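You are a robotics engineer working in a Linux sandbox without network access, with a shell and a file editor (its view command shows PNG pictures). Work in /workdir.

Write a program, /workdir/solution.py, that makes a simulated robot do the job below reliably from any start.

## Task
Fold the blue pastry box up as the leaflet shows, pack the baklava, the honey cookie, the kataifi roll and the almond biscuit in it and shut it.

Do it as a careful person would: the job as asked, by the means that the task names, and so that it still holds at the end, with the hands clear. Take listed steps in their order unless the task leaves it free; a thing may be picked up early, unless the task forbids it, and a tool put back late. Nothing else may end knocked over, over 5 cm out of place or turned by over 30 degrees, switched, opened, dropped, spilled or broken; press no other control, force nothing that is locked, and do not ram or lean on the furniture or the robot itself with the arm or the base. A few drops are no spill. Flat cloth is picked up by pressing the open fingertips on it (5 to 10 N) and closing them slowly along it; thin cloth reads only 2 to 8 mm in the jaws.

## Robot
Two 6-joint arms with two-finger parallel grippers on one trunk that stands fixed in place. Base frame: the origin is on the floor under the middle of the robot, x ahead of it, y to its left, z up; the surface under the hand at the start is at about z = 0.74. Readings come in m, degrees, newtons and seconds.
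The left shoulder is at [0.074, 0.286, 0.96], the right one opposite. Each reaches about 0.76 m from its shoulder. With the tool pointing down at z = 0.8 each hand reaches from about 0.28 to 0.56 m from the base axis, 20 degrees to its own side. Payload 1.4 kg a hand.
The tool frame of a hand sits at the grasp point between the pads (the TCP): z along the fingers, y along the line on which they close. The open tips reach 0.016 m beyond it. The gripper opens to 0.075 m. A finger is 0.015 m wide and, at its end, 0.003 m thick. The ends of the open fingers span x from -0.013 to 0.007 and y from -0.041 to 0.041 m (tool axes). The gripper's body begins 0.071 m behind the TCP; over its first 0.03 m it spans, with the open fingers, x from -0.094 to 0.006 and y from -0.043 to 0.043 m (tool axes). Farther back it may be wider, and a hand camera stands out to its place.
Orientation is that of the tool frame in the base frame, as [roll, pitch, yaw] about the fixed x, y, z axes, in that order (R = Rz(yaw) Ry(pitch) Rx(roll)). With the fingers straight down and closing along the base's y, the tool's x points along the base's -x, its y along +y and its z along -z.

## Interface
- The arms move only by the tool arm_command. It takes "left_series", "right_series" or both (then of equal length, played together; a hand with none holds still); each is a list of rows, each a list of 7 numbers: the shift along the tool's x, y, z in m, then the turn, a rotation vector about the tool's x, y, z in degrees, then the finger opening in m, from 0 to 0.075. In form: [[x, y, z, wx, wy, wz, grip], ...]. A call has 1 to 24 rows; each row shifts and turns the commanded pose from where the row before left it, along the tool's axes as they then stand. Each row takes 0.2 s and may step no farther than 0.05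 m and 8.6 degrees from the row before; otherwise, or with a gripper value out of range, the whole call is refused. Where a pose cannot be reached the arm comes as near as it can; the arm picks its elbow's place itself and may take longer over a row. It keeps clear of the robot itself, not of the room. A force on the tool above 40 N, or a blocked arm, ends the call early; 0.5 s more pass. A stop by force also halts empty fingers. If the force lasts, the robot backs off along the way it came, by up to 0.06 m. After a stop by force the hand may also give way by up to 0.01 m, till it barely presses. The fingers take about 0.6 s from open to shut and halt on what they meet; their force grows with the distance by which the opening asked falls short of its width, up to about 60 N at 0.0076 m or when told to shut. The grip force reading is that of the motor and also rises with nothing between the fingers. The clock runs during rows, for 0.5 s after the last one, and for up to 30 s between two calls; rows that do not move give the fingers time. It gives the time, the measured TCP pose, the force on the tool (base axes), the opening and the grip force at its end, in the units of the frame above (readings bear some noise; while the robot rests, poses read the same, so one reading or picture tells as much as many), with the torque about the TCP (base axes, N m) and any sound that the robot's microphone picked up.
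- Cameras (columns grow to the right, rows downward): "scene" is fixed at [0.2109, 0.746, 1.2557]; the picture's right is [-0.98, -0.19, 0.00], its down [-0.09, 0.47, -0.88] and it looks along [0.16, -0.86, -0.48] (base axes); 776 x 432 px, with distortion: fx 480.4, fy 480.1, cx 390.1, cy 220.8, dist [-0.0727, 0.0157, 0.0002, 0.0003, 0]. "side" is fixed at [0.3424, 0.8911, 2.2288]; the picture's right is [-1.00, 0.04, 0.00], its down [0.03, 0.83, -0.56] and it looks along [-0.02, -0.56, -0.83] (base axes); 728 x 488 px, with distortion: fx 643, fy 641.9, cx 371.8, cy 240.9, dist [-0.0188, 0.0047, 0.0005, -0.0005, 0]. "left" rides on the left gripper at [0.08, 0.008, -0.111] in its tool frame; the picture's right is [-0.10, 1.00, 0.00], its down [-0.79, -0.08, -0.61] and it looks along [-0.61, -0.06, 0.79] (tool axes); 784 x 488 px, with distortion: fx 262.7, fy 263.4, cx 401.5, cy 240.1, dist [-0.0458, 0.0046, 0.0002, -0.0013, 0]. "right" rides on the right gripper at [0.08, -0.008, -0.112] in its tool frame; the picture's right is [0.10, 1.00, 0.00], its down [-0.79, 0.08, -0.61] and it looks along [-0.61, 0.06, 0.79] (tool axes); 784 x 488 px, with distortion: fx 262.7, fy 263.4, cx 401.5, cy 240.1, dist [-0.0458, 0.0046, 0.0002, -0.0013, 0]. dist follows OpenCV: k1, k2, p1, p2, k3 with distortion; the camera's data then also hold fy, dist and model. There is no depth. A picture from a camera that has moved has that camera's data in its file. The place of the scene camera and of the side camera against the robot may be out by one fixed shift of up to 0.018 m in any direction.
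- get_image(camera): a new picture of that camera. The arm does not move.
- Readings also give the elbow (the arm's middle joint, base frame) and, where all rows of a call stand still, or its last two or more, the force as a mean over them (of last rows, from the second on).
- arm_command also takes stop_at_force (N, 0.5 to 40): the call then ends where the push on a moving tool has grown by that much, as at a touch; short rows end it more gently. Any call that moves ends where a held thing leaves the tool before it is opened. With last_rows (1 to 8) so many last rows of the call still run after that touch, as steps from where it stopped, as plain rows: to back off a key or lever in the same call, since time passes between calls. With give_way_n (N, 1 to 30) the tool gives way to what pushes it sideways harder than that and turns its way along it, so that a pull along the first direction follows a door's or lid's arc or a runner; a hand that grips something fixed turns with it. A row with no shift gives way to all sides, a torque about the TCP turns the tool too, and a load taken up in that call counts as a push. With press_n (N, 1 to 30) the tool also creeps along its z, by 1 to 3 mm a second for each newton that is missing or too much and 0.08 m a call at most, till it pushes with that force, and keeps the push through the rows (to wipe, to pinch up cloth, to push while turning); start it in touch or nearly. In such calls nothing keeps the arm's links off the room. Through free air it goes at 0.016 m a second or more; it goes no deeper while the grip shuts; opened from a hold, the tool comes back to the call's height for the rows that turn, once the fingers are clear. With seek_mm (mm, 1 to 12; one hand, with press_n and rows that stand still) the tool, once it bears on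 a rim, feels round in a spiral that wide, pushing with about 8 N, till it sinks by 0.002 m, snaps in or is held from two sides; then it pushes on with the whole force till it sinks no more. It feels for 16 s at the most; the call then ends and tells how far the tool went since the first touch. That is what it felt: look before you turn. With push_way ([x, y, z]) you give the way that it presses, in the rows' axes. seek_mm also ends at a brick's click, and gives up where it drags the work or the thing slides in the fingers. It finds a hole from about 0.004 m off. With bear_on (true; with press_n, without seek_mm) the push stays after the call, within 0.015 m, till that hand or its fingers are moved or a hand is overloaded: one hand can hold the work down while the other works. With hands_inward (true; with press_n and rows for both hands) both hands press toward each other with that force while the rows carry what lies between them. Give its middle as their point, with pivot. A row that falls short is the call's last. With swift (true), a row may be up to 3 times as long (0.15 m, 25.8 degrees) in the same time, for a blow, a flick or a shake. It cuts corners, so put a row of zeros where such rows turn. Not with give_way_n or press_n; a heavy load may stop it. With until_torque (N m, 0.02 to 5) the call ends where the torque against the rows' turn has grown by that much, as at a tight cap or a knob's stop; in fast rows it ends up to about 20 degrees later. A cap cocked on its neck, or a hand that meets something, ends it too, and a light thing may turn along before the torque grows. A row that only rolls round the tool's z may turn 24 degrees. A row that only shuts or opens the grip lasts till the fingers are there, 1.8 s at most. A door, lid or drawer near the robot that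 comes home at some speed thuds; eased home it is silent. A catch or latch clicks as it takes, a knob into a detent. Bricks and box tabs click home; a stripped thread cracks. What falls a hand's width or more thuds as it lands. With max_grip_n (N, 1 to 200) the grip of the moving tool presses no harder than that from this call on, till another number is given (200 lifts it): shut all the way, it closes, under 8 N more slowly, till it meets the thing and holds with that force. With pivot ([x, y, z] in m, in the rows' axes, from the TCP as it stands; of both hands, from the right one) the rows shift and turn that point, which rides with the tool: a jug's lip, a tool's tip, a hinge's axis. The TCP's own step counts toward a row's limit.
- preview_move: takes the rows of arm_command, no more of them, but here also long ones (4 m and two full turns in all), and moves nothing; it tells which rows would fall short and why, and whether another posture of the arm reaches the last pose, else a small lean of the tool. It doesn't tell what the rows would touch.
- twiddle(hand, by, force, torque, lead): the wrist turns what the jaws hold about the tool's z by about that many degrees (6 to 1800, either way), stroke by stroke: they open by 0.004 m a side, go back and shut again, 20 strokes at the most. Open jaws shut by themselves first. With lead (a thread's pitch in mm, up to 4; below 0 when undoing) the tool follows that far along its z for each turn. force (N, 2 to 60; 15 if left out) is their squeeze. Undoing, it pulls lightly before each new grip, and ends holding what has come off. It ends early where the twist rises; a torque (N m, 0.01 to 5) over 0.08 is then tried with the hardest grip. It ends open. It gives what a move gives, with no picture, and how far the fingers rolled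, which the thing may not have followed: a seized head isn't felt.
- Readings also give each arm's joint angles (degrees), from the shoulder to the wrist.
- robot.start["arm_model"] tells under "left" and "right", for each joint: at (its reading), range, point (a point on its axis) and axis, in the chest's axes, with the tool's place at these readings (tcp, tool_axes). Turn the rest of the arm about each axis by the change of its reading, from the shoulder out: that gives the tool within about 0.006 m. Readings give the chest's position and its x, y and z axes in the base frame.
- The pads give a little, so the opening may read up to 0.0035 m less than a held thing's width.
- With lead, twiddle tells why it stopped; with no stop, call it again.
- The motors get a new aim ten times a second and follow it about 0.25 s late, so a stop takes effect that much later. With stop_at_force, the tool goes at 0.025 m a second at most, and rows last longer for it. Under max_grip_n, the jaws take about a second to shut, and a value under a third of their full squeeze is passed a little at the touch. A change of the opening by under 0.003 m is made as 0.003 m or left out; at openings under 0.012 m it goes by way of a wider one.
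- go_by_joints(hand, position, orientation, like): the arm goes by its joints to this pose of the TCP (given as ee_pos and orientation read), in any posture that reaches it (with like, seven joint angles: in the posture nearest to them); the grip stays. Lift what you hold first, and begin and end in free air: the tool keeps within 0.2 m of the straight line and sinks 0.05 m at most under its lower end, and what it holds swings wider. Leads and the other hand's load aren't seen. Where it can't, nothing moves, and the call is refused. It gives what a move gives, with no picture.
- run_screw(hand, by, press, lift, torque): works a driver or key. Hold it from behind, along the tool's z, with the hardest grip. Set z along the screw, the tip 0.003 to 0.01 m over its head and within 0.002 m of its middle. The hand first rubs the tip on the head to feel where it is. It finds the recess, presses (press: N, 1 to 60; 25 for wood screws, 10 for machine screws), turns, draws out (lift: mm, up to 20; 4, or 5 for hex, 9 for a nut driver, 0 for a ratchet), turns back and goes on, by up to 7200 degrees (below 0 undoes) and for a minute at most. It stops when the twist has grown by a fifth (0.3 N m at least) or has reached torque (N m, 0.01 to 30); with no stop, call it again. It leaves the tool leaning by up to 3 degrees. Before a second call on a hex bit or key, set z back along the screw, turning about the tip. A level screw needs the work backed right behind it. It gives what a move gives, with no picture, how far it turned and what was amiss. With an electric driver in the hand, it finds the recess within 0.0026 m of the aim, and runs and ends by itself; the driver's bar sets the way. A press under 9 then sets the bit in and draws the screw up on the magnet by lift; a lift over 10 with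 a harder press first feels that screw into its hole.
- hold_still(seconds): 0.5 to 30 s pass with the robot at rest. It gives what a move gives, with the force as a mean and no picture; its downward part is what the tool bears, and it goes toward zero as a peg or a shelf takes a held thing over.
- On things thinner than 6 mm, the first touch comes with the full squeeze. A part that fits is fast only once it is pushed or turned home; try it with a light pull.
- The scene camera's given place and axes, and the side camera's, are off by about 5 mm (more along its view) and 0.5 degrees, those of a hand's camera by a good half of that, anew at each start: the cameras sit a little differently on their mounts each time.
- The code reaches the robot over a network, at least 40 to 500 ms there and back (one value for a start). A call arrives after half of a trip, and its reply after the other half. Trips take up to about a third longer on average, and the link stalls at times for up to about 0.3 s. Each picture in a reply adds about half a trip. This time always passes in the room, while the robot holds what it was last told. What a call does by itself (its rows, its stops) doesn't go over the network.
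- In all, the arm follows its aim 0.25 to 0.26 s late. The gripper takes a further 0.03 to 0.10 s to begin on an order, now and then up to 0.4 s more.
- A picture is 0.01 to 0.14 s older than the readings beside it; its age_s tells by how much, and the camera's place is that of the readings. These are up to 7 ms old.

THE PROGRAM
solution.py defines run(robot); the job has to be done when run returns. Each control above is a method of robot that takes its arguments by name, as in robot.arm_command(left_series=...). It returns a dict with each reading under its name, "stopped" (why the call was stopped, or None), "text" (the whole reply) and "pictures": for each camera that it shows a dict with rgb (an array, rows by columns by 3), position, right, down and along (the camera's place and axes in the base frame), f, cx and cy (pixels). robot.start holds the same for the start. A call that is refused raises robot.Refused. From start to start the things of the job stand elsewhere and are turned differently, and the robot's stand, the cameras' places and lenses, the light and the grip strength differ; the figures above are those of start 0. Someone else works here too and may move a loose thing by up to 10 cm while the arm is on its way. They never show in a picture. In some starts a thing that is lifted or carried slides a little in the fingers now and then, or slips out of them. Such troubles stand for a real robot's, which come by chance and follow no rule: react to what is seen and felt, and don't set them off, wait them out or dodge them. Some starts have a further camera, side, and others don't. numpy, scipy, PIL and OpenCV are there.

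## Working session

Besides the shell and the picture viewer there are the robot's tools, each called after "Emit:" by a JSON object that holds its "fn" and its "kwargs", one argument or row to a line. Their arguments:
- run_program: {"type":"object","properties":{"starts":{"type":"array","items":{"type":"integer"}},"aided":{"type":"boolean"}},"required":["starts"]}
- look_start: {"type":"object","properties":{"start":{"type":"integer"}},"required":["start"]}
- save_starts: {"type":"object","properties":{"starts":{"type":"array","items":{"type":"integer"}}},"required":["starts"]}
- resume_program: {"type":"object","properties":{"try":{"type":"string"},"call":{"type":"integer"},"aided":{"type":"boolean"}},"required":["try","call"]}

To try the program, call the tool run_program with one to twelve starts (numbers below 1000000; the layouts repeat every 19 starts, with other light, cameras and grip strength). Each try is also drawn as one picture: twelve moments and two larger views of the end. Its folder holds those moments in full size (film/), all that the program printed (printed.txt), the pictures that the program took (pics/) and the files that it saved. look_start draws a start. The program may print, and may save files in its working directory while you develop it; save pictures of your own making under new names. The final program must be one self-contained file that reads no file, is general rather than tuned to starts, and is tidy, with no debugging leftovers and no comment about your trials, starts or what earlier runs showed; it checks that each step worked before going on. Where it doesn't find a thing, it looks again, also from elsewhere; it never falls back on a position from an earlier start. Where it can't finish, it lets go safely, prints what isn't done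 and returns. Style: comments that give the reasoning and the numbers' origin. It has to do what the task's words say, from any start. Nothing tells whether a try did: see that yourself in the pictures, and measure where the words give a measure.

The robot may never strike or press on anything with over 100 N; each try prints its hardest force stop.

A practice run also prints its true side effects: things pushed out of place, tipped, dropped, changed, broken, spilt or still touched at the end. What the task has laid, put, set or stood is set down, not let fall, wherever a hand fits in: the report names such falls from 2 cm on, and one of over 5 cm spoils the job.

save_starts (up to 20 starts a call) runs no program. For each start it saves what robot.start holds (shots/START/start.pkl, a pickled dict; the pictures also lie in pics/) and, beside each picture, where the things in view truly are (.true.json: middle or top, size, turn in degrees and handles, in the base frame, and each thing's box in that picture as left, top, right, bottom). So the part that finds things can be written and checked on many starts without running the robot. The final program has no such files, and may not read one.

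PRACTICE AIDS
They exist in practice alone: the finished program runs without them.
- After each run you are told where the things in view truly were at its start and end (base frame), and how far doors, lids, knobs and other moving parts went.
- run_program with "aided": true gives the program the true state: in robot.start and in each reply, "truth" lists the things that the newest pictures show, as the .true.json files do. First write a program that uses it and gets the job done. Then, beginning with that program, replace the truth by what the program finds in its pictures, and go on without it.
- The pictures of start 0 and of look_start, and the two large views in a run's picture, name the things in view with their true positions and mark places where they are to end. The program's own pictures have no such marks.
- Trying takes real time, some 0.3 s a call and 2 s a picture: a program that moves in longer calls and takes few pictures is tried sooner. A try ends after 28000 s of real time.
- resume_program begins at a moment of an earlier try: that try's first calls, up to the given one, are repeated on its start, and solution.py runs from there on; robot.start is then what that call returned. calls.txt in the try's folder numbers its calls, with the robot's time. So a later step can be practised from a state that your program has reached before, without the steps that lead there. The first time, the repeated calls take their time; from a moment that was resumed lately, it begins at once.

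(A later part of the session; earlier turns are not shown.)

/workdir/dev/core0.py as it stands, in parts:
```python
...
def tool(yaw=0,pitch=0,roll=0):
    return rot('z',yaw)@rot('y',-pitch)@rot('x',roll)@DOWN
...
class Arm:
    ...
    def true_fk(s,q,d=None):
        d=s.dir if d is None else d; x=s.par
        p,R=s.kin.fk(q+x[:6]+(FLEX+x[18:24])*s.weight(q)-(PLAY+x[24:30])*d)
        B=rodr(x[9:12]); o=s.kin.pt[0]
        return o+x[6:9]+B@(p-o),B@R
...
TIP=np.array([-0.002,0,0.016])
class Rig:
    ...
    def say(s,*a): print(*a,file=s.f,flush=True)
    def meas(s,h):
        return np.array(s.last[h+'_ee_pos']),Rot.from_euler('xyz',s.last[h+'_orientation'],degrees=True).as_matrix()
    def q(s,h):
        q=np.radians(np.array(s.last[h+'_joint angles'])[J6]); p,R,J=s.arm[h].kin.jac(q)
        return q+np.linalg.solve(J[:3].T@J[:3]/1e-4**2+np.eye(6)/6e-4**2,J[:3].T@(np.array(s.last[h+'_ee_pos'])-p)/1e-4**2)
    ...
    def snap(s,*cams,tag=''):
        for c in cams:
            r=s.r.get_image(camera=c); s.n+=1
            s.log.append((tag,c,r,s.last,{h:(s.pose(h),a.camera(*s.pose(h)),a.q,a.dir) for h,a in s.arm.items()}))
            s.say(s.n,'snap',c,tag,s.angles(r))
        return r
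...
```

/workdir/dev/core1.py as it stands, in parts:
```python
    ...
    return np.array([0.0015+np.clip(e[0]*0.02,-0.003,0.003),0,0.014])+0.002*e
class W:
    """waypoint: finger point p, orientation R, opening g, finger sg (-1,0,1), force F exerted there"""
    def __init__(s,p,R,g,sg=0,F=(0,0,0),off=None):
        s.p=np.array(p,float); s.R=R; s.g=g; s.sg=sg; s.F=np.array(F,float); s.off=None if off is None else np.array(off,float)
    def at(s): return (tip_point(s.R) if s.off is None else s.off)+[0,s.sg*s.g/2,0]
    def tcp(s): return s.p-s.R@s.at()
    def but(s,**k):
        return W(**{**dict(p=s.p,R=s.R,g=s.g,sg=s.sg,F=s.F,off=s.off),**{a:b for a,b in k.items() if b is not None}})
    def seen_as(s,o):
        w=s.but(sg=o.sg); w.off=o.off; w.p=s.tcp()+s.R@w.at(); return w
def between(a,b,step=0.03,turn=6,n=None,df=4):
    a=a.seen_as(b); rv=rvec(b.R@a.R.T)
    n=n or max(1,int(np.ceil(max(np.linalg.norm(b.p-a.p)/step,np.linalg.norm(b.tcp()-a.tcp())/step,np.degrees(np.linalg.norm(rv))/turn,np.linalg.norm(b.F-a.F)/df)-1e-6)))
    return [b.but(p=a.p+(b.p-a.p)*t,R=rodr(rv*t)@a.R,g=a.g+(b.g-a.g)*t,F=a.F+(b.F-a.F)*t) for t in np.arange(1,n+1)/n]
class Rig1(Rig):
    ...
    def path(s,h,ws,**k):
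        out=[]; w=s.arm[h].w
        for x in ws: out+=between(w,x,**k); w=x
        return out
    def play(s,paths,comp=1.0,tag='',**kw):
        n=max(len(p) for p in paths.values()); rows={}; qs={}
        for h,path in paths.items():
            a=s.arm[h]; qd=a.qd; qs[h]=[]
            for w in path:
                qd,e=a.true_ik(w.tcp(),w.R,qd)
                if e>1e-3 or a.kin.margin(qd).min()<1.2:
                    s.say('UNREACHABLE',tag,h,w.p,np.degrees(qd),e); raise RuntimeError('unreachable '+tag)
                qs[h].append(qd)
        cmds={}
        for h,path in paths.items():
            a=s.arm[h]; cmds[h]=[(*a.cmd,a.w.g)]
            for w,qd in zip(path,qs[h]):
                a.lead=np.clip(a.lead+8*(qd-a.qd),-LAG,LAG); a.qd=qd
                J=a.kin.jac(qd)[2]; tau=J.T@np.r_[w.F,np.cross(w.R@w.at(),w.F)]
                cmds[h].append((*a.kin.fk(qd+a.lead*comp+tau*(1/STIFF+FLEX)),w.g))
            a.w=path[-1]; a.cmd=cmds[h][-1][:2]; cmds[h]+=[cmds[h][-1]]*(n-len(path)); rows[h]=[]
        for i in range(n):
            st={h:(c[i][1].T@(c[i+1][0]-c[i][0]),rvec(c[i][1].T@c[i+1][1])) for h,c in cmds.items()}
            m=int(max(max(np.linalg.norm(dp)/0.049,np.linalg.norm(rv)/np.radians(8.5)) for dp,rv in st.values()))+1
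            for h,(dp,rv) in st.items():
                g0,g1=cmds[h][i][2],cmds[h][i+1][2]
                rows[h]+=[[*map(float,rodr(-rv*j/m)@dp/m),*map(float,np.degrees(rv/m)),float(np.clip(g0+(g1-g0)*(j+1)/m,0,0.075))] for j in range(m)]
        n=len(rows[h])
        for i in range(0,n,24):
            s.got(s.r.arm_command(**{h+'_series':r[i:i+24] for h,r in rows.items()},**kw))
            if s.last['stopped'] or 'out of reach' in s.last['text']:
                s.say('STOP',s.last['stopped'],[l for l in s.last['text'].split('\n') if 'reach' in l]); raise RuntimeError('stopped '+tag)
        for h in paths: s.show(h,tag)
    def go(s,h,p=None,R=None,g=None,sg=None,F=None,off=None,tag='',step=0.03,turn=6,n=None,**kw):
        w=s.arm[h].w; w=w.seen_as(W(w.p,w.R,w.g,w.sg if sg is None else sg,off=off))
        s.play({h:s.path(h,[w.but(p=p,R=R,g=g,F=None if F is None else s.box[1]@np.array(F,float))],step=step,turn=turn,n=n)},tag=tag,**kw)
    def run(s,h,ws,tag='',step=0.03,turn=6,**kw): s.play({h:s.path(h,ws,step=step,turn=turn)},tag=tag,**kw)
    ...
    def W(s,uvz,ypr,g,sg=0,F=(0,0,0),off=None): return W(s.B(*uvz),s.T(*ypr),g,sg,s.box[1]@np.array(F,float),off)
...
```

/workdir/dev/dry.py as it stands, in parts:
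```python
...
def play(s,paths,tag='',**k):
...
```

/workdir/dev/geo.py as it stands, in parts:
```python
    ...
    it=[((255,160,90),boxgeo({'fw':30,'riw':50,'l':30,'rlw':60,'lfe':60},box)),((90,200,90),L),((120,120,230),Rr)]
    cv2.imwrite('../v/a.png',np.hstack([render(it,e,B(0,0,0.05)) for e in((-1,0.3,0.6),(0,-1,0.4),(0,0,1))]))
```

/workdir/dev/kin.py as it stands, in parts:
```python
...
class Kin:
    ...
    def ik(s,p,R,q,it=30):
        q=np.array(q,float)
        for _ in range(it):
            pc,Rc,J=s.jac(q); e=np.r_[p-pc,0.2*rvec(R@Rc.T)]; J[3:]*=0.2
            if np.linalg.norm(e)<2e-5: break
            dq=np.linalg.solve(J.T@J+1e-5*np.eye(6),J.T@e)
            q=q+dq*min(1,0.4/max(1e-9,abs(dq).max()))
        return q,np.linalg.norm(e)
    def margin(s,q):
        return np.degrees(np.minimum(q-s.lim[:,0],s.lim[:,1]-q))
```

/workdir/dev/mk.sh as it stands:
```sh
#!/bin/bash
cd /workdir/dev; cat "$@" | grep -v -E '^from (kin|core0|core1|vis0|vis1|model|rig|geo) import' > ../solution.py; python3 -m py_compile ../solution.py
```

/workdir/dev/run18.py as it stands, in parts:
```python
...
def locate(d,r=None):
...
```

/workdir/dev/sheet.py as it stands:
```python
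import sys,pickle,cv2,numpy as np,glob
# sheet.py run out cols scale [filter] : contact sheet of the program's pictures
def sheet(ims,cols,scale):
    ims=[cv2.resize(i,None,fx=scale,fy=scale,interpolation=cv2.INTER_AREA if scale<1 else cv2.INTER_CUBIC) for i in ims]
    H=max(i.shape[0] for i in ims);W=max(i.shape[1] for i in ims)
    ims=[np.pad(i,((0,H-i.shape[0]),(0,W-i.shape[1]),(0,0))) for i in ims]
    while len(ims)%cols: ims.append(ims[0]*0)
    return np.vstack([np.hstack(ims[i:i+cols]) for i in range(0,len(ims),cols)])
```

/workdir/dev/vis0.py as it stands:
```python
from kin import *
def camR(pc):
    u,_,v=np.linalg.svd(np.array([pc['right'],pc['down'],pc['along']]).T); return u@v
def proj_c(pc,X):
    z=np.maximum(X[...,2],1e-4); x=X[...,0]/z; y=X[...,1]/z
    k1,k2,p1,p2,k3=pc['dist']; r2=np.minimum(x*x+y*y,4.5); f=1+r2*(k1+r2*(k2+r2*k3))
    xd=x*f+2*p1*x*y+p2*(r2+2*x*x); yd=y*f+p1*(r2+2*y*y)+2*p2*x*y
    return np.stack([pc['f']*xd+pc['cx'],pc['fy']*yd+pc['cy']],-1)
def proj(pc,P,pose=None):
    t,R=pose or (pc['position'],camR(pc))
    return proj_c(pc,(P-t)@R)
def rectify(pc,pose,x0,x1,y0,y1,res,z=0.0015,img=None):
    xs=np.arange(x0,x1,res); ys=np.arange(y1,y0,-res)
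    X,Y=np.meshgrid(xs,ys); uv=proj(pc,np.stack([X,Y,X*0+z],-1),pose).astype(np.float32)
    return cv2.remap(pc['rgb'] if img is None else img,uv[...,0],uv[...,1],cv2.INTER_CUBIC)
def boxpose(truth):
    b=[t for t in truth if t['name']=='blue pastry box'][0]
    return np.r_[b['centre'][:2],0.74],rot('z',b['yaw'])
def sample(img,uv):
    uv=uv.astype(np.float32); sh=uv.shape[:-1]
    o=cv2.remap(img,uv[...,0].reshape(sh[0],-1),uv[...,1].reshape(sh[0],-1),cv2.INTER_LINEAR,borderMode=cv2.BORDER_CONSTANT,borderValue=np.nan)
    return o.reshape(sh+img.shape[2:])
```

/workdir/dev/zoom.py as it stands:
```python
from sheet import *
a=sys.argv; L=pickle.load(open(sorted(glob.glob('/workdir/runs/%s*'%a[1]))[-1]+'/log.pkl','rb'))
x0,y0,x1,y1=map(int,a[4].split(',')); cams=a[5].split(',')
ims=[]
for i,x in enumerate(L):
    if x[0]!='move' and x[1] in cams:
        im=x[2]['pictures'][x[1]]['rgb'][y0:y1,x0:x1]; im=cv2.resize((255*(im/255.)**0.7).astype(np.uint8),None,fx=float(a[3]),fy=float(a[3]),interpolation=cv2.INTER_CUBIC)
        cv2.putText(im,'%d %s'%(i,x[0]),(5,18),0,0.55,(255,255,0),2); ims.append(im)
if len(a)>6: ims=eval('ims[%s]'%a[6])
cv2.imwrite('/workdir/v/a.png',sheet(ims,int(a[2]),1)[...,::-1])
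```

Emit:
{"fn": "run_program", "kwargs": {
  "starts": [18],
  "aided": true
}}

```text
start 18: the program ran to its end; ended at 24 s after 21 calls; force stops 1, the hardest at 40 N; side effects: sweet box is still touched; picture: runs/023_start18/film.png
truly, at the start (base frame, m): blue pastry box middle [0.408, -0.043, 0.741], turned -97.0 degrees; baklava middle [0.404, 0.317, 0.759], turned -5.0 degrees; blue pastry box inside top [0.412, -0.043, 0.742], turned -97.0 degrees; honey cookie middle [0.416, 0.392, 0.759], turned -12.0 degrees; kataifi roll middle [0.54, -0.393, 0.759], turned -2.0 degrees; almond biscuit middle [0.536, -0.318, 0.759], turned 5.0 degrees; blue pastry box right front ear middle [0.316, -0.153, 0.741], turned to -0.0 degrees (shut 90.0, open 0.0); blue pastry box right outer wall middle [0.392, -0.168, 0.741], turned to 0.0 degrees (shut 90.0, open 0.0); blue pastry box front wall middle [0.331, -0.033, 0.741], turned to 0.0 degrees (shut 90.0, open 0.0); blue pastry box right wall top middle [0.388, -0.195, 0.741], turned to 0.0 degrees (shut 90.0, open 0.0); blue pastry box left front ear middle [0.348, 0.088, 0.741], turned to -0.0 degrees (shut 90.0, open 0.0); blue pastry box right inner wall middle [0.385, -0.221, 0.741], turned to 0.0 degrees (shut 90.0, open 0.0); blue pastry box right back ear middle [0.469, -0.173, 0.741], turned to 0.0 degrees (shut 90.0, open 0.0); blue pastry box left outer wall middle [0.424, 0.082, 0.741], turned to 0.0 degrees (shut 90.0, open 0.0); blue pastry box left wall top middle [0.428, 0.109, 0.741], turned to 0.0 degrees (shut 90.0, open 0.0); blue pastry box back wall middle [0.486, -0.053, 0.741], turned to -0.0 degrees (shut 90.0, open 0.0)
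truly, at the end (base frame, m): blue pastry box middle [0.407, -0.042, 0.741], turned -97.0 degrees; baklava middle [0.404, 0.317, 0.759], turned -5.0 degrees; blue pastry box inside top [0.411, -0.042, 0.742], turned -97.0 degrees; honey cookie middle [0.416, 0.392, 0.759], turned -12.0 degrees; kataifi roll middle [0.54, -0.393, 0.759], turned -2.0 degrees; almond biscuit middle [0.536, -0.318, 0.759], turned 5.0 degrees; blue pastry box front wall middle [0.329, -0.032, 0.741], turned to 0.4 degrees (shut 90.0, open 0.0); blue pastry box right front ear middle [0.315, -0.152, 0.741], turned to 0.1 degrees (shut 90.0, open 0.0); blue pastry box right outer wall middle [0.391, -0.167, 0.741], turned to 0.5 degrees (shut 90.0, open 0.0); blue pastry box right wall top middle [0.387, -0.194, 0.741], turned to -0.0 degrees (shut 90.0, open 0.0); blue pastry box back wall middle [0.485, -0.052, 0.741], turned to 0.0 degrees (shut 90.0, open 0.0); blue pastry box right inner wall middle [0.384, -0.22, 0.742], turned to -0.0 degrees (shut 90.0, open 0.0); blue pastry box left front ear middle [0.346, 0.089, 0.741], turned to 0.0 degrees (shut 90.0, open 0.0); blue pastry box right back ear middle [0.468, -0.172, 0.741], turned to 0.3 degrees (shut 90.0, open 0.0); blue pastry box left inner wall middle [0.43, 0.137, 0.741], turned to -0.0 degrees (shut 90.0, open 0.0); blue pastry box left outer wall middle [0.423, 0.083, 0.741], turned to 0.2 degrees (shut 90.0, open 0.0)
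truly, parts that move: blue pastry box right front ear turns from 90 (shut) to 0 (open) degrees: -0 at the start, -0 to 0.1 on the way, 0.1 at the end; blue pastry box right outer wall turns from 90 (shut) to 0 (open) degrees: 0 at the start, 0 to 0.5 on the way, 0.5 at the end; blue pastry box front wall turns from 90 (shut) to 0 (open) degrees: 0 at the start, 0 to 0.4 on the way, 0.4 at the end; blue pastry box right wall top turns from 90 (shut) to 0 (open) degrees: 0 at the start, 0 to 0 on the way, -0 at the end; blue pastry box left front ear turns from 90 (shut) to 0 (open) degrees: -0 at the start, -0 to -0 on the way, 0 at the end; blue pastry box right inner wall turns from 90 (shut) to 0 (open) degrees: 0 at the start, 0 to 0 on the way, -0 at the end; blue pastry box right back ear turns from 90 (shut) to 0 (open) degrees: 0 at the start, 0 to 0.3 on the way, 0.3 at the end; blue pastry box left outer wall turns from 90 (shut) to 0 (open) degrees: 0 at the start, 0 to 0.2 on the way, 0.2 at the end
stopped roll
```

```bash
cd /workdir/dev; grep -E 'press|bite|roll|---|STOP|UNR' ../runs/023*/log.txt | grep -v snap; python3 zoom.py 023 5 1.6 320,130,490,260 right
```

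```text
--- 0 8 4 5
4 press r [ 41 -70  -1] e [ 1 -1  0] F [ 1 -1 11] w75 
5 roll r [ 40 -39   0] e [ 0  8 -1] F [ 3 -2 11] w56  box(0.405 -0.042 0.741 y-98 t0)
--- 0 16 4 5
12 press r [ 40 -67  -2] e [ 0  2 -1] F [ 2 -4 20] w75 
13 roll r [ 37 -42  -1] e [-3  6 -2] F [ 2 -2 18] w56  box(0.408 -0.041 0.741 y-97 t0)
--- 0 24 4 5
20 press r [ 42 -69  -3] e [ 2  1 -3] F [ 1 -2 28] w74 
STOP stopped in row 2 (right hand): the force on the tool passed its limit at 40 N (the readings are from after the stop); the commanded pose is now the measured one []
```

```bash
cd /workdir/dev; cat > e15.py <<'E'
def body(d):
    B,T,Wp=d.B,d.T,d.W
    h='right'; G=0.075
    d.go(h,B(0.2,0,0.1),T(0,10))
    H=lambda u,z,F=(0,0,0): Wp((0.03+u,0.0,z),(-90,40),0,0,F)
    for pitch,r0,r1,N,bite in ((10,4,12,5,5),(10,4,4,5,5),(10,0,0,5,5),(10,-5,-5,5,5),(10,8,8,5,5),(10,14,14,5,5),(10,25,25,5,5),(10,4,4,5,2),(10,4,4,5,7),(0,4,4,5,5),(30,4,4,5,5),(30,14,14,5,5),(0,40,40,5,5),(10,4,12,5,3.5)):
        locate(d); d.say('---',pitch,r0,r1,N,bite)
        d.play({'left':d.path('left',[H(0,0.02),H(0,0.002),H(0,0.002,(0,0,-7))]),
                h:d.path(h,[Wp((0.209,0,0.02),(0,pitch,r0),G,-1),Wp((0.209,0,0.0),(0,pitch,r0),G,-1),Wp((0.209,0,0.0),(0,pitch,r0),G,-1,(0,0,-N))])},tag='press')
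        d.play({'left':between(d.arm['left'].w,H(0.006,0.002,(7,0,-7)),n=4),h:between(d.arm[h].w,d.arm[h].w.but(F=d.box[1]@[-bite/2,0,-N]),n=4)},tag='drag')
        locate(d,d.snap(h,tag='bite'))
        d.play({'left':between(d.arm['left'].w,d.arm['left'].w.but(F=d.box[1]@[3,0,-12]),n=2),
                h:[Wp((0.204,0,z),(0,pitch,r0+(r1-r0)*t),G,-1,(-bite,0,-f)) for z,t,f in ((0,0,N),(0,0,N/2),(0,0.3,0),(0.004,0.6,0),(0.009,1,0))]},tag='lift')
        d.snap(h,tag='%d %d %d'%(pitch,r0,bite))
        d.play({'left':d.path('left',[H(0,0.002,(0,0,-7)),H(-0.005,0.002,(-3,0,-7)),H(-0.005,0.002),H(-0.005,0.02)]),h:d.path(h,[Wp((0.225,0,0.02),(0,pitch,r0),G,-1)])})
        d.last=d.last|{'truth':d.snap(h)['truth']}; d.log.pop()
E
./mk.sh kin.py core0.py core1.py run18.py e15.py; python3 dry.py
```

```text
dry run over
hands 16 finger-1_3 motor 26 lift; 17 finger1_3 motor 24 drag;
cmd 7 finger1_3 finger1_2 26 lift; 8 finger1_3 finger1_1 61 lift; 9 finger1_3 finger1_2 19 lift; 10 finger-1_3 finger1_3 75 lift;
low
```

```bash
cd /workdir/dev; sed -i 's/(0.03+u/(-0.02+u/' e15.py; ./mk.sh kin.py core0.py core1.py run18.py e15.py; python3 dry.py
```

```text
dry run over
hands
cmd 22 finger-1_3 finger1_3 61 lift; 22 finger-1_3 finger1_3 75 lift;
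low
```

Emit:
{"fn": "run_program", "kwargs": {
  "starts": [18],
  "aided": true
}}

```text
start 18: the program ran to its end; ended at 22 s after 17 calls; force stops 1, the hardest at 40 N; side effects: sweet box is still touched; sweet box right side is still touched; picture: runs/024_start18/film.png
truly, at the start (base frame, m): blue pastry box middle [0.408, -0.043, 0.741], turned -97.0 degrees; baklava middle [0.404, 0.317, 0.759], turned -5.0 degrees; blue pastry box inside top [0.412, -0.043, 0.742], turned -97.0 degrees; honey cookie middle [0.416, 0.392, 0.759], turned -12.0 degrees; kataifi roll middle [0.54, -0.393, 0.759], turned -2.0 degrees; almond biscuit middle [0.536, -0.318, 0.759], turned 5.0 degrees; blue pastry box right front ear middle [0.316, -0.153, 0.741], turned to -0.0 degrees (shut 90.0, open 0.0); blue pastry box right outer wall middle [0.392, -0.168, 0.741], turned to 0.0 degrees (shut 90.0, open 0.0); blue pastry box front wall middle [0.331, -0.033, 0.741], turned to 0.0 degrees (shut 90.0, open 0.0); blue pastry box right wall top middle [0.388, -0.195, 0.741], turned to 0.0 degrees (shut 90.0, open 0.0); blue pastry box left front ear middle [0.348, 0.088, 0.741], turned to -0.0 degrees (shut 90.0, open 0.0); blue pastry box right inner wall middle [0.385, -0.221, 0.741], turned to 0.0 degrees (shut 90.0, open 0.0); blue pastry box right back ear middle [0.469, -0.173, 0.741], turned to 0.0 degrees (shut 90.0, open 0.0); blue pastry box left outer wall middle [0.424, 0.082, 0.741], turned to 0.0 degrees (shut 90.0, open 0.0); blue pastry box left wall top middle [0.428, 0.109, 0.741], turned to 0.0 degrees (shut 90.0, open 0.0); blue pastry box back wall middle [0.486, -0.053, 0.741], turned to -0.0 degrees (shut 90.0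, open 0.0)
truly, at the end (base frame, m): blue pastry box middle [0.418, -0.04, 0.741], turned -98.0 degrees; baklava middle [0.404, 0.317, 0.759], turned -5.0 degrees; blue pastry box inside top [0.422, -0.041, 0.742], turned -98.0 degrees; honey cookie middle [0.416, 0.392, 0.759], turned -12.0 degrees; kataifi roll middle [0.54, -0.393, 0.759], turned -2.0 degrees; almond biscuit middle [0.536, -0.318, 0.759], turned 5.0 degrees; blue pastry box right inner wall middle [0.392, -0.219, 0.742], turned to 1.0 degrees (shut 90.0, open 0.0); blue pastry box right wall top middle [0.396, -0.192, 0.741], turned to 1.2 degrees (shut 90.0, open 0.0); blue pastry box right outer wall middle [0.4, -0.165, 0.741], turned to -0.0 degrees (shut 90.0, open 0.0); blue pastry box front wall middle [0.34, -0.029, 0.741], turned to 0.2 degrees (shut 90.0, open 0.0); blue pastry box back wall middle [0.495, -0.052, 0.741], turned to 0.0 degrees (shut 90.0, open 0.0); blue pastry box right front ear middle [0.324, -0.15, 0.741], turned to 0.2 degrees (shut 90.0, open 0.0); blue pastry box right back ear middle [0.476, -0.172, 0.741], turned to 0.3 degrees (shut 90.0, open 0.0); blue pastry box left outer wall middle [0.436, 0.084, 0.741], turned to 0.1 degrees (shut 90.0, open 0.0); blue pastry box left front ear middle [0.359, 0.091, 0.741], turned to 0.0 degrees (shut 90.0, open 0.0); blue pastry box left back ear middle [0.511, 0.069, 0.741], turned to 0.0 degrees (shut 90.0, open 0.0)
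truly, parts that move: blue pastry box right front ear turns from 90 (shut) to 0 (open) degrees: -0 at the start, -0 to 0.2 on the way, 0.2 at the end; blue pastry box right outer wall turns from 90 (shut) to 0 (open) degrees: 0 at the start, 0 to 2.4 on the way, -0 at the end; blue pastry box front wall turns from 90 (shut) to 0 (open) degrees: 0 at the start, 0 to 0.2 on the way, 0.2 at the end; blue pastry box right wall top turns from 90 (shut) to 0 (open) degrees: 0 at the start, -0.5 to 3 on the way, 1.2 at the end; blue pastry box left front ear turns from 90 (shut) to 0 (open) degrees: -0 at the start, -0 to -0 on the way, 0 at the end; blue pastry box right inner wall turns from 90 (shut) to 0 (open) degrees: 0 at the start, -0.4 to 2.9 on the way, 1 at the end; blue pastry box right back ear turns from 90 (shut) to 0 (open) degrees: 0 at the start, 0 to 0.3 on the way, 0.3 at the end; blue pastry box left outer wall turns from 90 (shut) to 0 (open) degrees: 0 at the start, 0 to 0.1 on the way, 0.1 at the end
stopped drag
```

```bash
cd /workdir/dev; grep -E 'drag|lift r|---|STOP|UNR' ../runs/024*/log.txt | grep -v snap | sed 's/box(.*)//'; python3 zoom.py 024 7 1.6 280,130,400,260 right
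```

```text
--- 10 4 12 5 5
3 drag l [ 0 -4  0] e [14 -4 -2] F [-4 -4  4] w0  
3 drag r [210  -1  -1] e [ 1 -1 -1] F [2 0 9] w75 
5 lift r [200  -5   8] e [-4 -5 -1] F [ 4  3 -1] w75  riw=3 rwt=3 row=2
--- 10 4 4 5 5
10 drag l [ 2 -3  0] e [16 -3 -2] F [-4 -4  4] w0  
10 drag r [208  -2  -1] e [-1 -2 -1] F [2 0 9] w75 
12 lift r [200  -5   6] e [-4 -5 -3] F [ 3 -1 -2] w75  riw=3 rwt=3 row=2
--- 10 0 0 5 5
STOP stopped in row 4 (left hand): the force on the tool passed its limit at 40 N (the readings are from after the stop); the commanded pose is now the measured one []
```

```bash
cd /workdir/dev; python3 - <<'E'
s=open('core1.py').read()
s=s.replace("""if 'reach' in l]); raise RuntimeError('stopped '+tag)""","""if 'reach' in l])
                if not s.last['stopped']: raise RuntimeError('stopped '+tag)
                for h in paths:
                    a=s.arm[h]; a.cmd=s.meas(h); a.qd=a.q.copy(); a.lead*=0; a.w=W(*a.true_fk(a.q),min(0.075,max(0,s.last[h+'_gripper_width'])),off=(0,0,0))
                raise Stop(tag)""")
s=s.replace("class W:","class Stop(RuntimeError): pass\nclass W:",1)
open('core1.py','w').write(s)
E
cat > e15.py <<'E'
def body(d):
    B,T,Wp=d.B,d.T,d.W
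    h='right'; G=0.075
    d.go(h,B(0.2,0,0.1),T(0,10))
    for wall in ('end','front'):
      if wall=='end':
        H=lambda z,F=(0,0,0): Wp((-0.02,0.0,z),(-90,40),0,0,F)
        S=lambda x,z,pitch,r,fi=0,fn=0: Wp((0.204+x,0,z),(0,pitch,r),G,-1,(-fi,0,-fn))
        V=((10,4,3,7,5),(10,0,3,7,5),(10,8,3,7,5),(10,14,3,7,5),(10,25,3,7,5),(25,4,3,7,5),(25,14,3,7,5))
      else:
        H=lambda z,F=(0,0,0): Wp((-0.088,0.0,z),(-90,40),G,0,F)
        S=lambda x,z,pitch,r,fi=0,fn=0: Wp((0.055,-0.103-x,z),(90,pitch,-r),G,1,(0,fi,-fn))
        V=((20,4,3,7,5),(20,0,3,7,5),(20,8,3,7,5),(20,14,3,7,5),(20,25,3,7,5),(20,4,3,7,7),(20,8,3,7,7),(35,4,3,7,5))
        d.run('left',[H(0.03)])
      for pitch,r,N,push,bite in V:
        locate(d); d.say('---',wall,pitch,r,N,push,bite)
        try:
            d.play({'left':d.path('left',[H(0.02),H(0.002),H(0.002,(0,0,-15))]),h:d.path(h,[S(0.004,0.02,pitch,r),S(0.004,0,pitch,r),S(0.004,0,pitch,r,0,N+1)])},tag='press')
            d.play({h:between(d.arm[h].w,S(0,0,pitch,r,push,N),n=4)},tag='push'); d.snap(h,tag='bite')
            d.play({h:[S(0,0,pitch,r,bite,N/2),S(0,0,pitch,r,bite,0),S(0,0.004,pitch,r,bite),S(0,0.009,pitch,r,bite)]},tag='lift')
            d.snap(h,tag='%d %d %d'%(pitch,r,bite))
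        except Stop: pass
        d.play({h:d.path(h,[S(0.02,0.02,pitch,r)])}); d.play({'left':d.path('left',[H(0.002),H(0.02)])})
        d.last=d.last|{'truth':d.snap(h)['truth']}; d.log.pop()
E
./mk.sh kin.py core0.py core1.py run18.py e15.py; python3 dry.py
```

```text
dry run over
hands 14 finger-1_3 finger-1_3 68 push; 14 finger-1_3 finger-1_3 70 lift; 14 finger-1_3 finger-1_3 67 press; 15 finger-1_3 finger-1_3 73 ;
cmd 12 finger-1_3 finger1_3 108 push; 12 finger-1_3 finger1_3 76 push; 13 finger-1_3 finger1_3 100 push; 13 finger-1_3 finger1_3 60 push;
low
```

Emit:
{"fn": "run_program", "kwargs": {
  "starts": [18],
  "aided": true
}}

```text
start 18: the program ran to its end; ended at 125 s after 122 calls; force stops 0; side effects: none; picture: runs/025_start18/film.png
truly, at the start (base frame, m): blue pastry box middle [0.408, -0.043, 0.741], turned -97.0 degrees; baklava middle [0.404, 0.317, 0.759], turned -5.0 degrees; blue pastry box inside top [0.412, -0.043, 0.742], turned -97.0 degrees; honey cookie middle [0.416, 0.392, 0.759], turned -12.0 degrees; kataifi roll middle [0.54, -0.393, 0.759], turned -2.0 degrees; almond biscuit middle [0.536, -0.318, 0.759], turned 5.0 degrees; blue pastry box right front ear middle [0.316, -0.153, 0.741], turned to -0.0 degrees (shut 90.0, open 0.0); blue pastry box right outer wall middle [0.392, -0.168, 0.741], turned to 0.0 degrees (shut 90.0, open 0.0); blue pastry box front wall middle [0.331, -0.033, 0.741], turned to 0.0 degrees (shut 90.0, open 0.0); blue pastry box right wall top middle [0.388, -0.195, 0.741], turned to 0.0 degrees (shut 90.0, open 0.0); blue pastry box left front ear middle [0.348, 0.088, 0.741], turned to -0.0 degrees (shut 90.0, open 0.0); blue pastry box right inner wall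 middle [0.385, -0.221, 0.741], turned to 0.0 degrees (shut 90.0, open 0.0); blue pastry box right back ear middle [0.469, -0.173, 0.741], turned to 0.0 degrees (shut 90.0, open 0.0); blue pastry box left outer wall middle [0.424, 0.082, 0.741], turned to 0.0 degrees (shut 90.0, open 0.0); blue pastry box left wall top middle [0.428, 0.109, 0.741], turned to 0.0 degrees (shut 90.0, open 0.0); blue pastry box back wall middle [0.486, -0.053, 0.741], turned to -0.0 degrees (shut 90.0, open 0.0)
truly, at the end (base frame, m): blue pastry box middle [0.459, -0.056, 0.741], turned -78.0 degrees; baklava middle [0.404, 0.317, 0.759], turned -5.0 degrees; blue pastry box inside top [0.463, -0.055, 0.742], turned -78.0 degrees; honey cookie middle [0.416, 0.392, 0.759], turned -12.0 degrees; kataifi roll middle [0.54, -0.393, 0.759], turned -2.0 degrees; almond biscuit middle [0.536, -0.318, 0.759], turned 5.0 degrees; blue pastry box left outer wall middle [0.432, 0.067, 0.741], turned to 0.1 degrees (shut 90.0, open 0.0); blue pastry box left wall top middle [0.426, 0.094, 0.741], turned to -0.0 degrees (shut 90.0, open 0.0); blue pastry box front wall middle [0.383, -0.073, 0.741], turned to 0.1 degrees (shut 90.0, open 0.0); blue pastry box left front ear middle [0.358, 0.046, 0.741], turned to 0.2 degrees (shut 90.0, open 0.0); blue pastry box right front ear middle [0.41, -0.191, 0.741], turned to 0.3 degrees (shut 90.0, open 0.0); blue pastry box left inner wall middle [0.42, 0.12, 0.741], turned to -0.0 degrees (shut 90.0, open 0.0); blue pastry box left back ear middle [0.508, 0.08, 0.741], turned to 0.1 degrees (shut 90.0, open 0.0); blue pastry box right outer wall middle [0.486, -0.179, 0.741], turned to 0.0 degrees (shut 90.0, open 0.0); blue pastry box back wall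 middle [0.536, -0.039, 0.741], turned to 0.0 degrees (shut 90.0, open 0.0); blue pastry box right wall top middle [0.492, -0.205, 0.741], turned to 0.5 degrees (shut 90.0, open 0.0)
truly, parts that move: blue pastry box right front ear turns from 90 (shut) to 0 (open) degrees: -0 at the start, -0 to 0.3 on the way, 0.3 at the end; blue pastry box right outer wall turns from 90 (shut) to 0 (open) degrees: 0 at the start, 0 to 2.8 on the way, 0 at the end; blue pastry box front wall turns from 90 (shut) to 0 (open) degrees: 0 at the start, 0 to 0.2 on the way, 0.1 at the end; blue pastry box right wall top turns from 90 (shut) to 0 (open) degrees: 0 at the start, 0 to 5.3 on the way, 0.5 at the end; blue pastry box left front ear turns from 90 (shut) to 0 (open) degrees: -0 at the start, -0 to 0.2 on the way, 0.2 at the end; blue pastry box right inner wall turns from 90 (shut) to 0 (open) degrees: 0 at the start, 0 to 5.3 on the way, 1 at the end; blue pastry box right back ear turns from 90 (shut) to 0 (open) degrees: 0 at the start, 0 to 0 on the way, 0 at the end; blue pastry box left outer wall turns from 90 (shut) to 0 (open) degrees: 0 at the start, 0 to 0.2 on the way, 0.1 at the end
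```

```bash
cd /workdir/dev; grep -E 'push|lift r|---|STOP|UNR' ../runs/025*/log.txt | grep -v snap 
```

```text
--- end 10 4 3 7 5
3 push r [200  -3  -1] e [-4 -3 -1] F [ 9 -3  3] w75 
5 lift r [201  -3   7] e [-3 -3 -2] F [ 5 -1 -2] w75  riw=2 rwt=2 row=2
--- end 10 0 3 7 5
11 push r [200  -4  -1] e [-4 -4 -1] F [10 -2  4] w75 
13 lift r [201  -4   8] e [-3 -4 -1] F [ 5 -2 -1] w75  riw=3 rwt=4 row=3
--- end 10 8 3 7 5
19 push r [201  -1  -1] e [-3 -1 -1] F [ 8 -1  4] w75 
21 lift r [201  -2   7] e [-3 -2 -2] F [ 5 -1 -1] w75  riw=3 rwt=3 row=3
--- end 10 14 3 7 5
27 push r [201  -2  -1] e [-3 -2 -1] F [ 8 -3  5] w75 
29 lift r [201  -3   9] e [-3 -3  0] F [ 4  0 -2] w75  riw=4 rwt=4 row=3
--- end 10 25 3 7 5
35 push r [202  -3   0] e [-2 -3  0] F [ 7 -1  6] w75 
37 lift r [201  -2  11] e [-3 -2  2] F [ 4  3 -1] w75  riw=5 rwt=5
--- end 25 4 3 7 5
43 push r [201  -4  -2] e [-3 -4 -2] F [ 8 -3  5] w75 
45 lift r [201  -4   6] e [-3 -4 -3] F [ 3  0 -2] w75  riw=2 rwt=3 row=2
--- end 25 14 3 7 5
51 push r [201  -4   0] e [-3 -4  0] F [ 8 -2  6] w75 
53 lift r [201  -5   7] e [-3 -5 -2] F [5 1 0] w75  riw=3 rwt=3 row=3
--- front 20 4 3 7 5
60 push r [ 54 -91  -1] e [-1 12 -1] F [ 2 -7  2] w75  box(0.415 -0.045 0.741 y-95 t0)
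62 lift r [ 43 -65  19] e [-12  38  10] F [-1  1 -1] w75  box(0.417 -0.045 0.741 y-94 t0)
--- front 20 0 3 7 5
68 push r [ 52 -81  -1] e [-3 22 -1] F [ 1 -7  1] w75  box(0.431 -0.050 0.741 y-88 t0)
70 lift r [ 43 -63  17] e [-12  40   8] F [ 0 -1 -2] w75 
--- front 20 8 3 7 5
76 push r [ 48 -57   8] e [-7 46  8] F [ 1 -2  1] w75  box(0.438 -0.051 0.741 y-85 t0)
78 lift r [ 46 -54  23] e [-9 49 14] F [ 0 -1 -2] w75 
--- front 20 14 3 7 5
84 push r [ 45 -46  17] e [-10  57  17] F [ 1 -3  1] w75 
86 lift r [ 46 -52  26] e [-9 51 17] F [-1  0 -1] w75 
--- front 20 25 3 7 5
92 push r [ 45 -57  23] e [-10  46  23] F [ 1 -2  2] w75 
94 lift r [ 45 -58  32] e [-10  45  23] F [-1  0 -2] w75 
--- front 20 4 3 7 7
100 push r [ 46 -41  11] e [-9 62 11] F [ 1 -4  1] w75  box(0.441 -0.052 0.741 y-85 t0)
102 lift r [ 44 -32  27] e [-11  71  18] F [ 0  0 -1] w75 
--- front 20 8 3 7 7
108 push r [ 56 -91  -1] e [ 1 12 -1] F [ 1 -7  2] w75  box(0.448 -0.054 0.741 y-82 t0)
110 lift r [ 43 -36  35] e [-12  67  26] F [-1 -1 -1] w75  box(0.450 -0.054 0.741 y-81 t0)
--- front 35 4 3 7 5
116 push r [ 56 -85  -1] e [ 1 18 -1] F [  1 -10   4] w75  box(0.459 -0.056 0.741 y-77 t0)
118 lift r [ 51 -56  22] e [-4 47 13] F [-1  0 -1] w75 
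```

```bash
cd /workdir/dev; cat > reach.py <<'E'
from geo import *
st=pickle.load(open('../shots/18/start.pkl','rb')); k=Kin(st,'right')
print('chest',st['chest position'],np.degrees(k.lim).round())
def ok(p,R):
    az=np.arctan2(p[1]+0.3,p[0]-0.06); best=-99
    for q4 in (60,0):
        yaw=np.arctan2(-R[1,0],-R[0,0]); q,e=k.ik(p,R,np.radians([np.degrees(az),50,90,q4,90,np.clip(np.degrees(az-yaw),-110,110)]))
        if e<1e-3: best=max(best,k.margin(q).min())
    return best
ys=np.arange(0.25,-0.46,-0.05); xs=np.arange(0.65,0.19,-0.05); blocks=[]
for ypr in eval(sys.argv[1]) if (sys:=__import__('sys')) else 0:
    R=tool(*ypr); L=[('%s'%(ypr,)).ljust(20)]
    for x in xs: L.append('%.2f '%x+''.join('#' if m>8 else '+' if m>1.5 else '.' for m in [ok(np.array([x,y,0.74])-R@TIP,R) for y in ys]))
    blocks.append(L)
for i in range(0,len(blocks),6):
    for rows in zip(*blocks[i:i+6]): print('  '.join(rows))
    print(*['y:   .25  0    -.25 ']*6,sep='  ')
E
python3 reach.py "[(0,0,0),(0,30,0),(0,-15,0),(0,0,30),(0,0,-30),(0,20,45),(90,0,0),(90,20,0),(90,40,0),(90,20,25),(90,20,-25),(90,-20,0),(60,40,0),(120,30,0),(-60,0,0),(-80,0,0),(-70,-25,0),(45,35,0)]"
python3 - <<'E'
import json,pickle
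for n in range(19):
    T={t['name']:t for c in('side','scene') for t in json.load(open(f'/workdir/shots/{n}/pics/000_{c}.true.json'))['things']}
    b=T['blue pastry box']; print(n,b['centre'][:2],b['yaw'],[T[k]['centre'][:2] for k in('baklava','honey cookie','kataifi roll','almond biscuit') if k in T],pickle.load(open(f'/workdir/shots/{n}/start.pkl','rb'))['chest position'][2],[(k,t.get('centre')) for k,t in T.items() if 'leaf' in k])
E
```

```text
chest [0.0003, 0.0001, 0.96] [[-148.  173.]
 [ -88.  118.]
 [   2.  175.]
 [ -88.   88.]
 [   2.  178.]
 [-118.  118.]]
(0, 0, 0)             (0, 30, 0)            (0, -15, 0)           (0, 0, 30)            (0, 0, -30)           (0, 20, 45)         
0.65 ...............  0.65 .......########  0.65 ...............  0.65 ...............  0.65 ...............  0.65 ...............
0.60 ...............  0.60 ......#########  0.60 ...............  0.60 ...............  0.60 ...............  0.60 ....#######....
0.55 ..........###..  0.55 ....###########  0.55 ...............  0.55 .......###+....  0.55 ............+##  0.55 ..###########..
0.50 .......########  0.50 ...############  0.50 ...............  0.50 ....#########+.  0.50 .........+#####  0.50 .#############.
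0.45 .....##########  0.45 ...############  0.45 ........#######  0.45 ..#############  0.45 ........#######  0.45 ###############
0.40 ....###########  0.40 ..#############  0.40 ......#########  0.40 .##############  0.40 .......########  0.40 ###############
0.35 ...############  0.35 .##############  0.35 ....###########  0.35 ###############  0.35 ......#########  0.35 ###############
0.30 ..#############  0.30 .##############  0.30 ...############  0.30 ###############  0.30 .....+#########  0.30 ###############
0.25 ..#############  0.25 .########++.++#  0.25 ...############  0.25 ###############  0.25 .....##########  0.25 ###############
0.20 .##############  0.20 .########.....#  0.20 ..#############  0.20 ###############  0.20 .....##########  0.20 ######+..+#####
y:   .25  0    -.25   y:   .25  0    -.25   y:   .25  0    -.25   y:   .25  0    -.25   y:   .25  0    -.25   y:   .25  0    -.25 
(90, 0, 0)            (90, 20, 0)           (90, 40, 0)           (90, 20, 25)          (90, 20, -25)         (90, -20, 0)        
0.65 ...............  0.65 ...............  0.65 ...............  0.65 ...............  0.65 ......#########  0.65 ...............
0.60 ...............  0.60 ...............  0.60 ........#......  0.60 ...............  0.60 ....###########  0.60 ...............
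0.55 ........#######  0.55 ......########+  0.55 ....#########..  0.55 ...............  0.55 ...############  0.55 ..........#####
0.50 ......#########  0.50 ....##########+  0.50 ..##########+..  0.50 ...............  0.50 ..#############  0.50 ........#######
0.45 .....##########  0.45 ...###########+  0.45 .###########+..  0.45 .......+++++...  0.45 ..#############  0.45 .......########
0.40 ....###########  0.40 ..###########+.  0.40 ############...  0.40 .....########+.  0.40 .#############+  0.40 ......#########
0.35 ...###########+  0.35 .############+.  0.35 ###########+...  0.35 ...+#########+.  0.35 .############+.  0.35 .....##########
0.30 ...###########+  0.30 .############..  0.30 ###########+...  0.30 ..###########..  0.30 ##########++#..  0.30 .....##########
0.25 ..############.  0.25 ############+..  0.25 ###########....  0.25 ..##########+..  0.25 ########+...+..  0.25 ....###########
0.20 ..###########+.  0.20 ############...  0.20 ########++#....  0.20 .###########+..  0.20 ########+......  0.20 ....##########+
y:   .25  0    -.25   y:   .25  0    -.25   y:   .25  0    -.25   y:   .25  0    -.25   y:   .25  0    -.25   y:   .25  0    -.25 
(60, 40, 0)           (120, 30, 0)          (-60, 0, 0)           (-80, 0, 0)           (-70, -25, 0)         (45, 35, 0)         
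0.65 ......######...  0.65 ...............  0.65 ...............  0.65 ...............  0.65 ...............  0.65 ......########.
0.60 ....##########.  0.60 ...............  0.60 ...............  0.60 ...............  0.60 ...............  0.60 ....###########
0.55 ...############  0.55 ...............  0.55 ........######.  0.55 .......########  0.55 ...............  0.55 ...############
0.50 .##############  0.50 .....###+......  0.50 .....##########  0.50 .....+#########  0.50 ....#########..  0.50 ..#############
0.45 .##############  0.45 ....#####+.....  0.45 ....###########  0.45 .....+#########  0.45 ...###########+  0.45 .##############
0.40 ###############  0.40 ..#######+.....  0.40 ...############  0.40 ......+########  0.40 ..+############  0.40 ###############
0.35 ###############  0.35 .########+.....  0.35 ..+############  0.35 ......+########  0.35 ...+###########  0.35 ###############
0.30 ##############+  0.30 .########+.....  0.30 ...++##########  0.30 .......+#######  0.30 ....+##########  0.30 ###############
0.25 ########+++##+.  0.25 ##########.....  0.25 ....++#########  0.25 ........#######  0.25 .....+#########  0.25 ########+..+###
0.20 #######+...+...  0.20 ##########.....  0.20 ......+########  0.20 ........+######  0.20 ......+########  0.20 #######+....##+
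y:   .25  0    -.25   y:   .25  0    -.25   y:   .25  0    -.25   y:   .25  0    -.25   y:   .25  0    -.25   y:   .25  0    -.25 
0 [0.27, -0.106] -91.0 [[0.339, 0.242], [0.385, 0.302], [0.322, -0.395], [0.25, -0.37]] 0.96 []
1 [0.255, 0.116] -116.0 [[0.353, 0.498], [0.282, 0.47], [0.235, -0.262], [0.276, -0.326]] 0.96 []
2 [0.499, 0.07] 61.0 [[0.477, 0.363], [0.401, 0.355], [0.619, -0.4], [0.566, -0.455]] 0.9601 []
3 [0.409, 0.01] -125.0 [[0.655, 0.378], [0.647, 0.303], [0.51, -0.361], [0.434, -0.355]] 0.9599 []
4 [0.271, 0.035] -62.0 [[0.423, 0.322], [0.4, 0.395], [0.283, -0.375], [0.323, -0.439]] 0.9599 []
5 [0.398, -0.065] -73.0 [[0.565, 0.388], [0.638, 0.367], [0.514, -0.342], [0.452, -0.386]] 0.9602 []
6 [0.348, 0.141] 113.0 [[0.407, 0.396], [0.36, 0.456], [0.497, -0.289], [0.434, -0.332]] 0.96 []
7 [0.431, -0.013] 109.0 [[0.446, 0.33], [0.474, 0.259], [0.516, -0.463], [0.445, -0.435]] 0.9599 []
8 [0.28, 0.101] -80.0 [[0.497, 0.416], [0.44, 0.365], [0.445, -0.247], [0.446, -0.323]] 0.96 []
9 [0.332, 0.025] -109.0 [[0.379, 0.373], [0.376, 0.297], [0.429, -0.354], [0.363, -0.39]] 0.9599 []
10 [0.402, -0.079] -103.0 [[0.374, 0.339], [0.432, 0.388], [0.513, -0.35], [0.559, -0.411]] 0.96 []
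11 [0.373, 0.066] 63.0 [[0.43, 0.388], [0.502, 0.413], [0.336, -0.371], [0.401, -0.41]] 0.9599 []
12 [0.355, -0.088] 73.0 [[0.412, 0.285], [0.486, 0.27], [0.513, -0.38], [0.572, -0.427]] 0.96 []
13 [0.529, -0.063] 99.0 [[0.492, 0.413], [0.525, 0.345], [0.299, -0.358], [0.374, -0.373]] 0.96 []
14 [0.413, -0.104] -69.0 [[0.424, 0.279], [0.499, 0.293], [0.409, -0.474], [0.465, -0.422]] 0.96 []
15 [0.432, 0.101] -78.0 [[0.458, 0.452], [0.403, 0.399], [0.512, -0.27], [0.587, -0.256]] 0.96 []
16 [0.383, 0.016] -63.0 [[0.624, 0.358], [0.626, 0.283], [0.491, -0.395], [0.496, -0.319]] 0.96 []
17 [0.398, -0.048] -125.0 [[0.639, 0.276], [0.571, 0.241], [0.498, -0.395], [0.564, -0.357]] 0.9601 []
18 [0.408, -0.043] -97.0 [[0.404, 0.317], [0.416, 0.392], [0.54, -0.393], [0.536, -0.318]] 0.96 []
```

```bash
cd /workdir/dev; cat > top.py <<'E'
from vis0 import *
from sheet import sheet
ims=[]
for n in range(19):
    st=pickle.load(open(f'../shots/{n}/start.pkl','rb')); pc=st['pictures']['side']; res=0.0037
    xs=np.arange(1.0,0.0,-res); ys=np.arange(0.6,-0.6,-res); Y,X=np.meshgrid(ys,xs)
    uv=proj(pc,np.stack([X,Y,X*0+0.74],-1)).astype(np.float32); im=cv2.remap(pc['rgb'],uv[...,0],uv[...,1],cv2.INTER_LINEAR); im=(255*(im/255.)**0.7).astype(np.uint8)
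    for x in (0.2,0.4,0.6,0.8):
        for y in np.arange(-0.4,0.41,0.2): cv2.circle(im,(int((0.6-y)/res),int((1-x)/res)),2,(255,0,0),-1)
    cv2.putText(im,str(n),(5,20),0,0.7,(255,255,0),2); ims.append(im)
cv2.imwrite('../v/a.png',sheet(ims,5,1)[...,::-1])
E
python3 top.py
```

```text
(no output)
```

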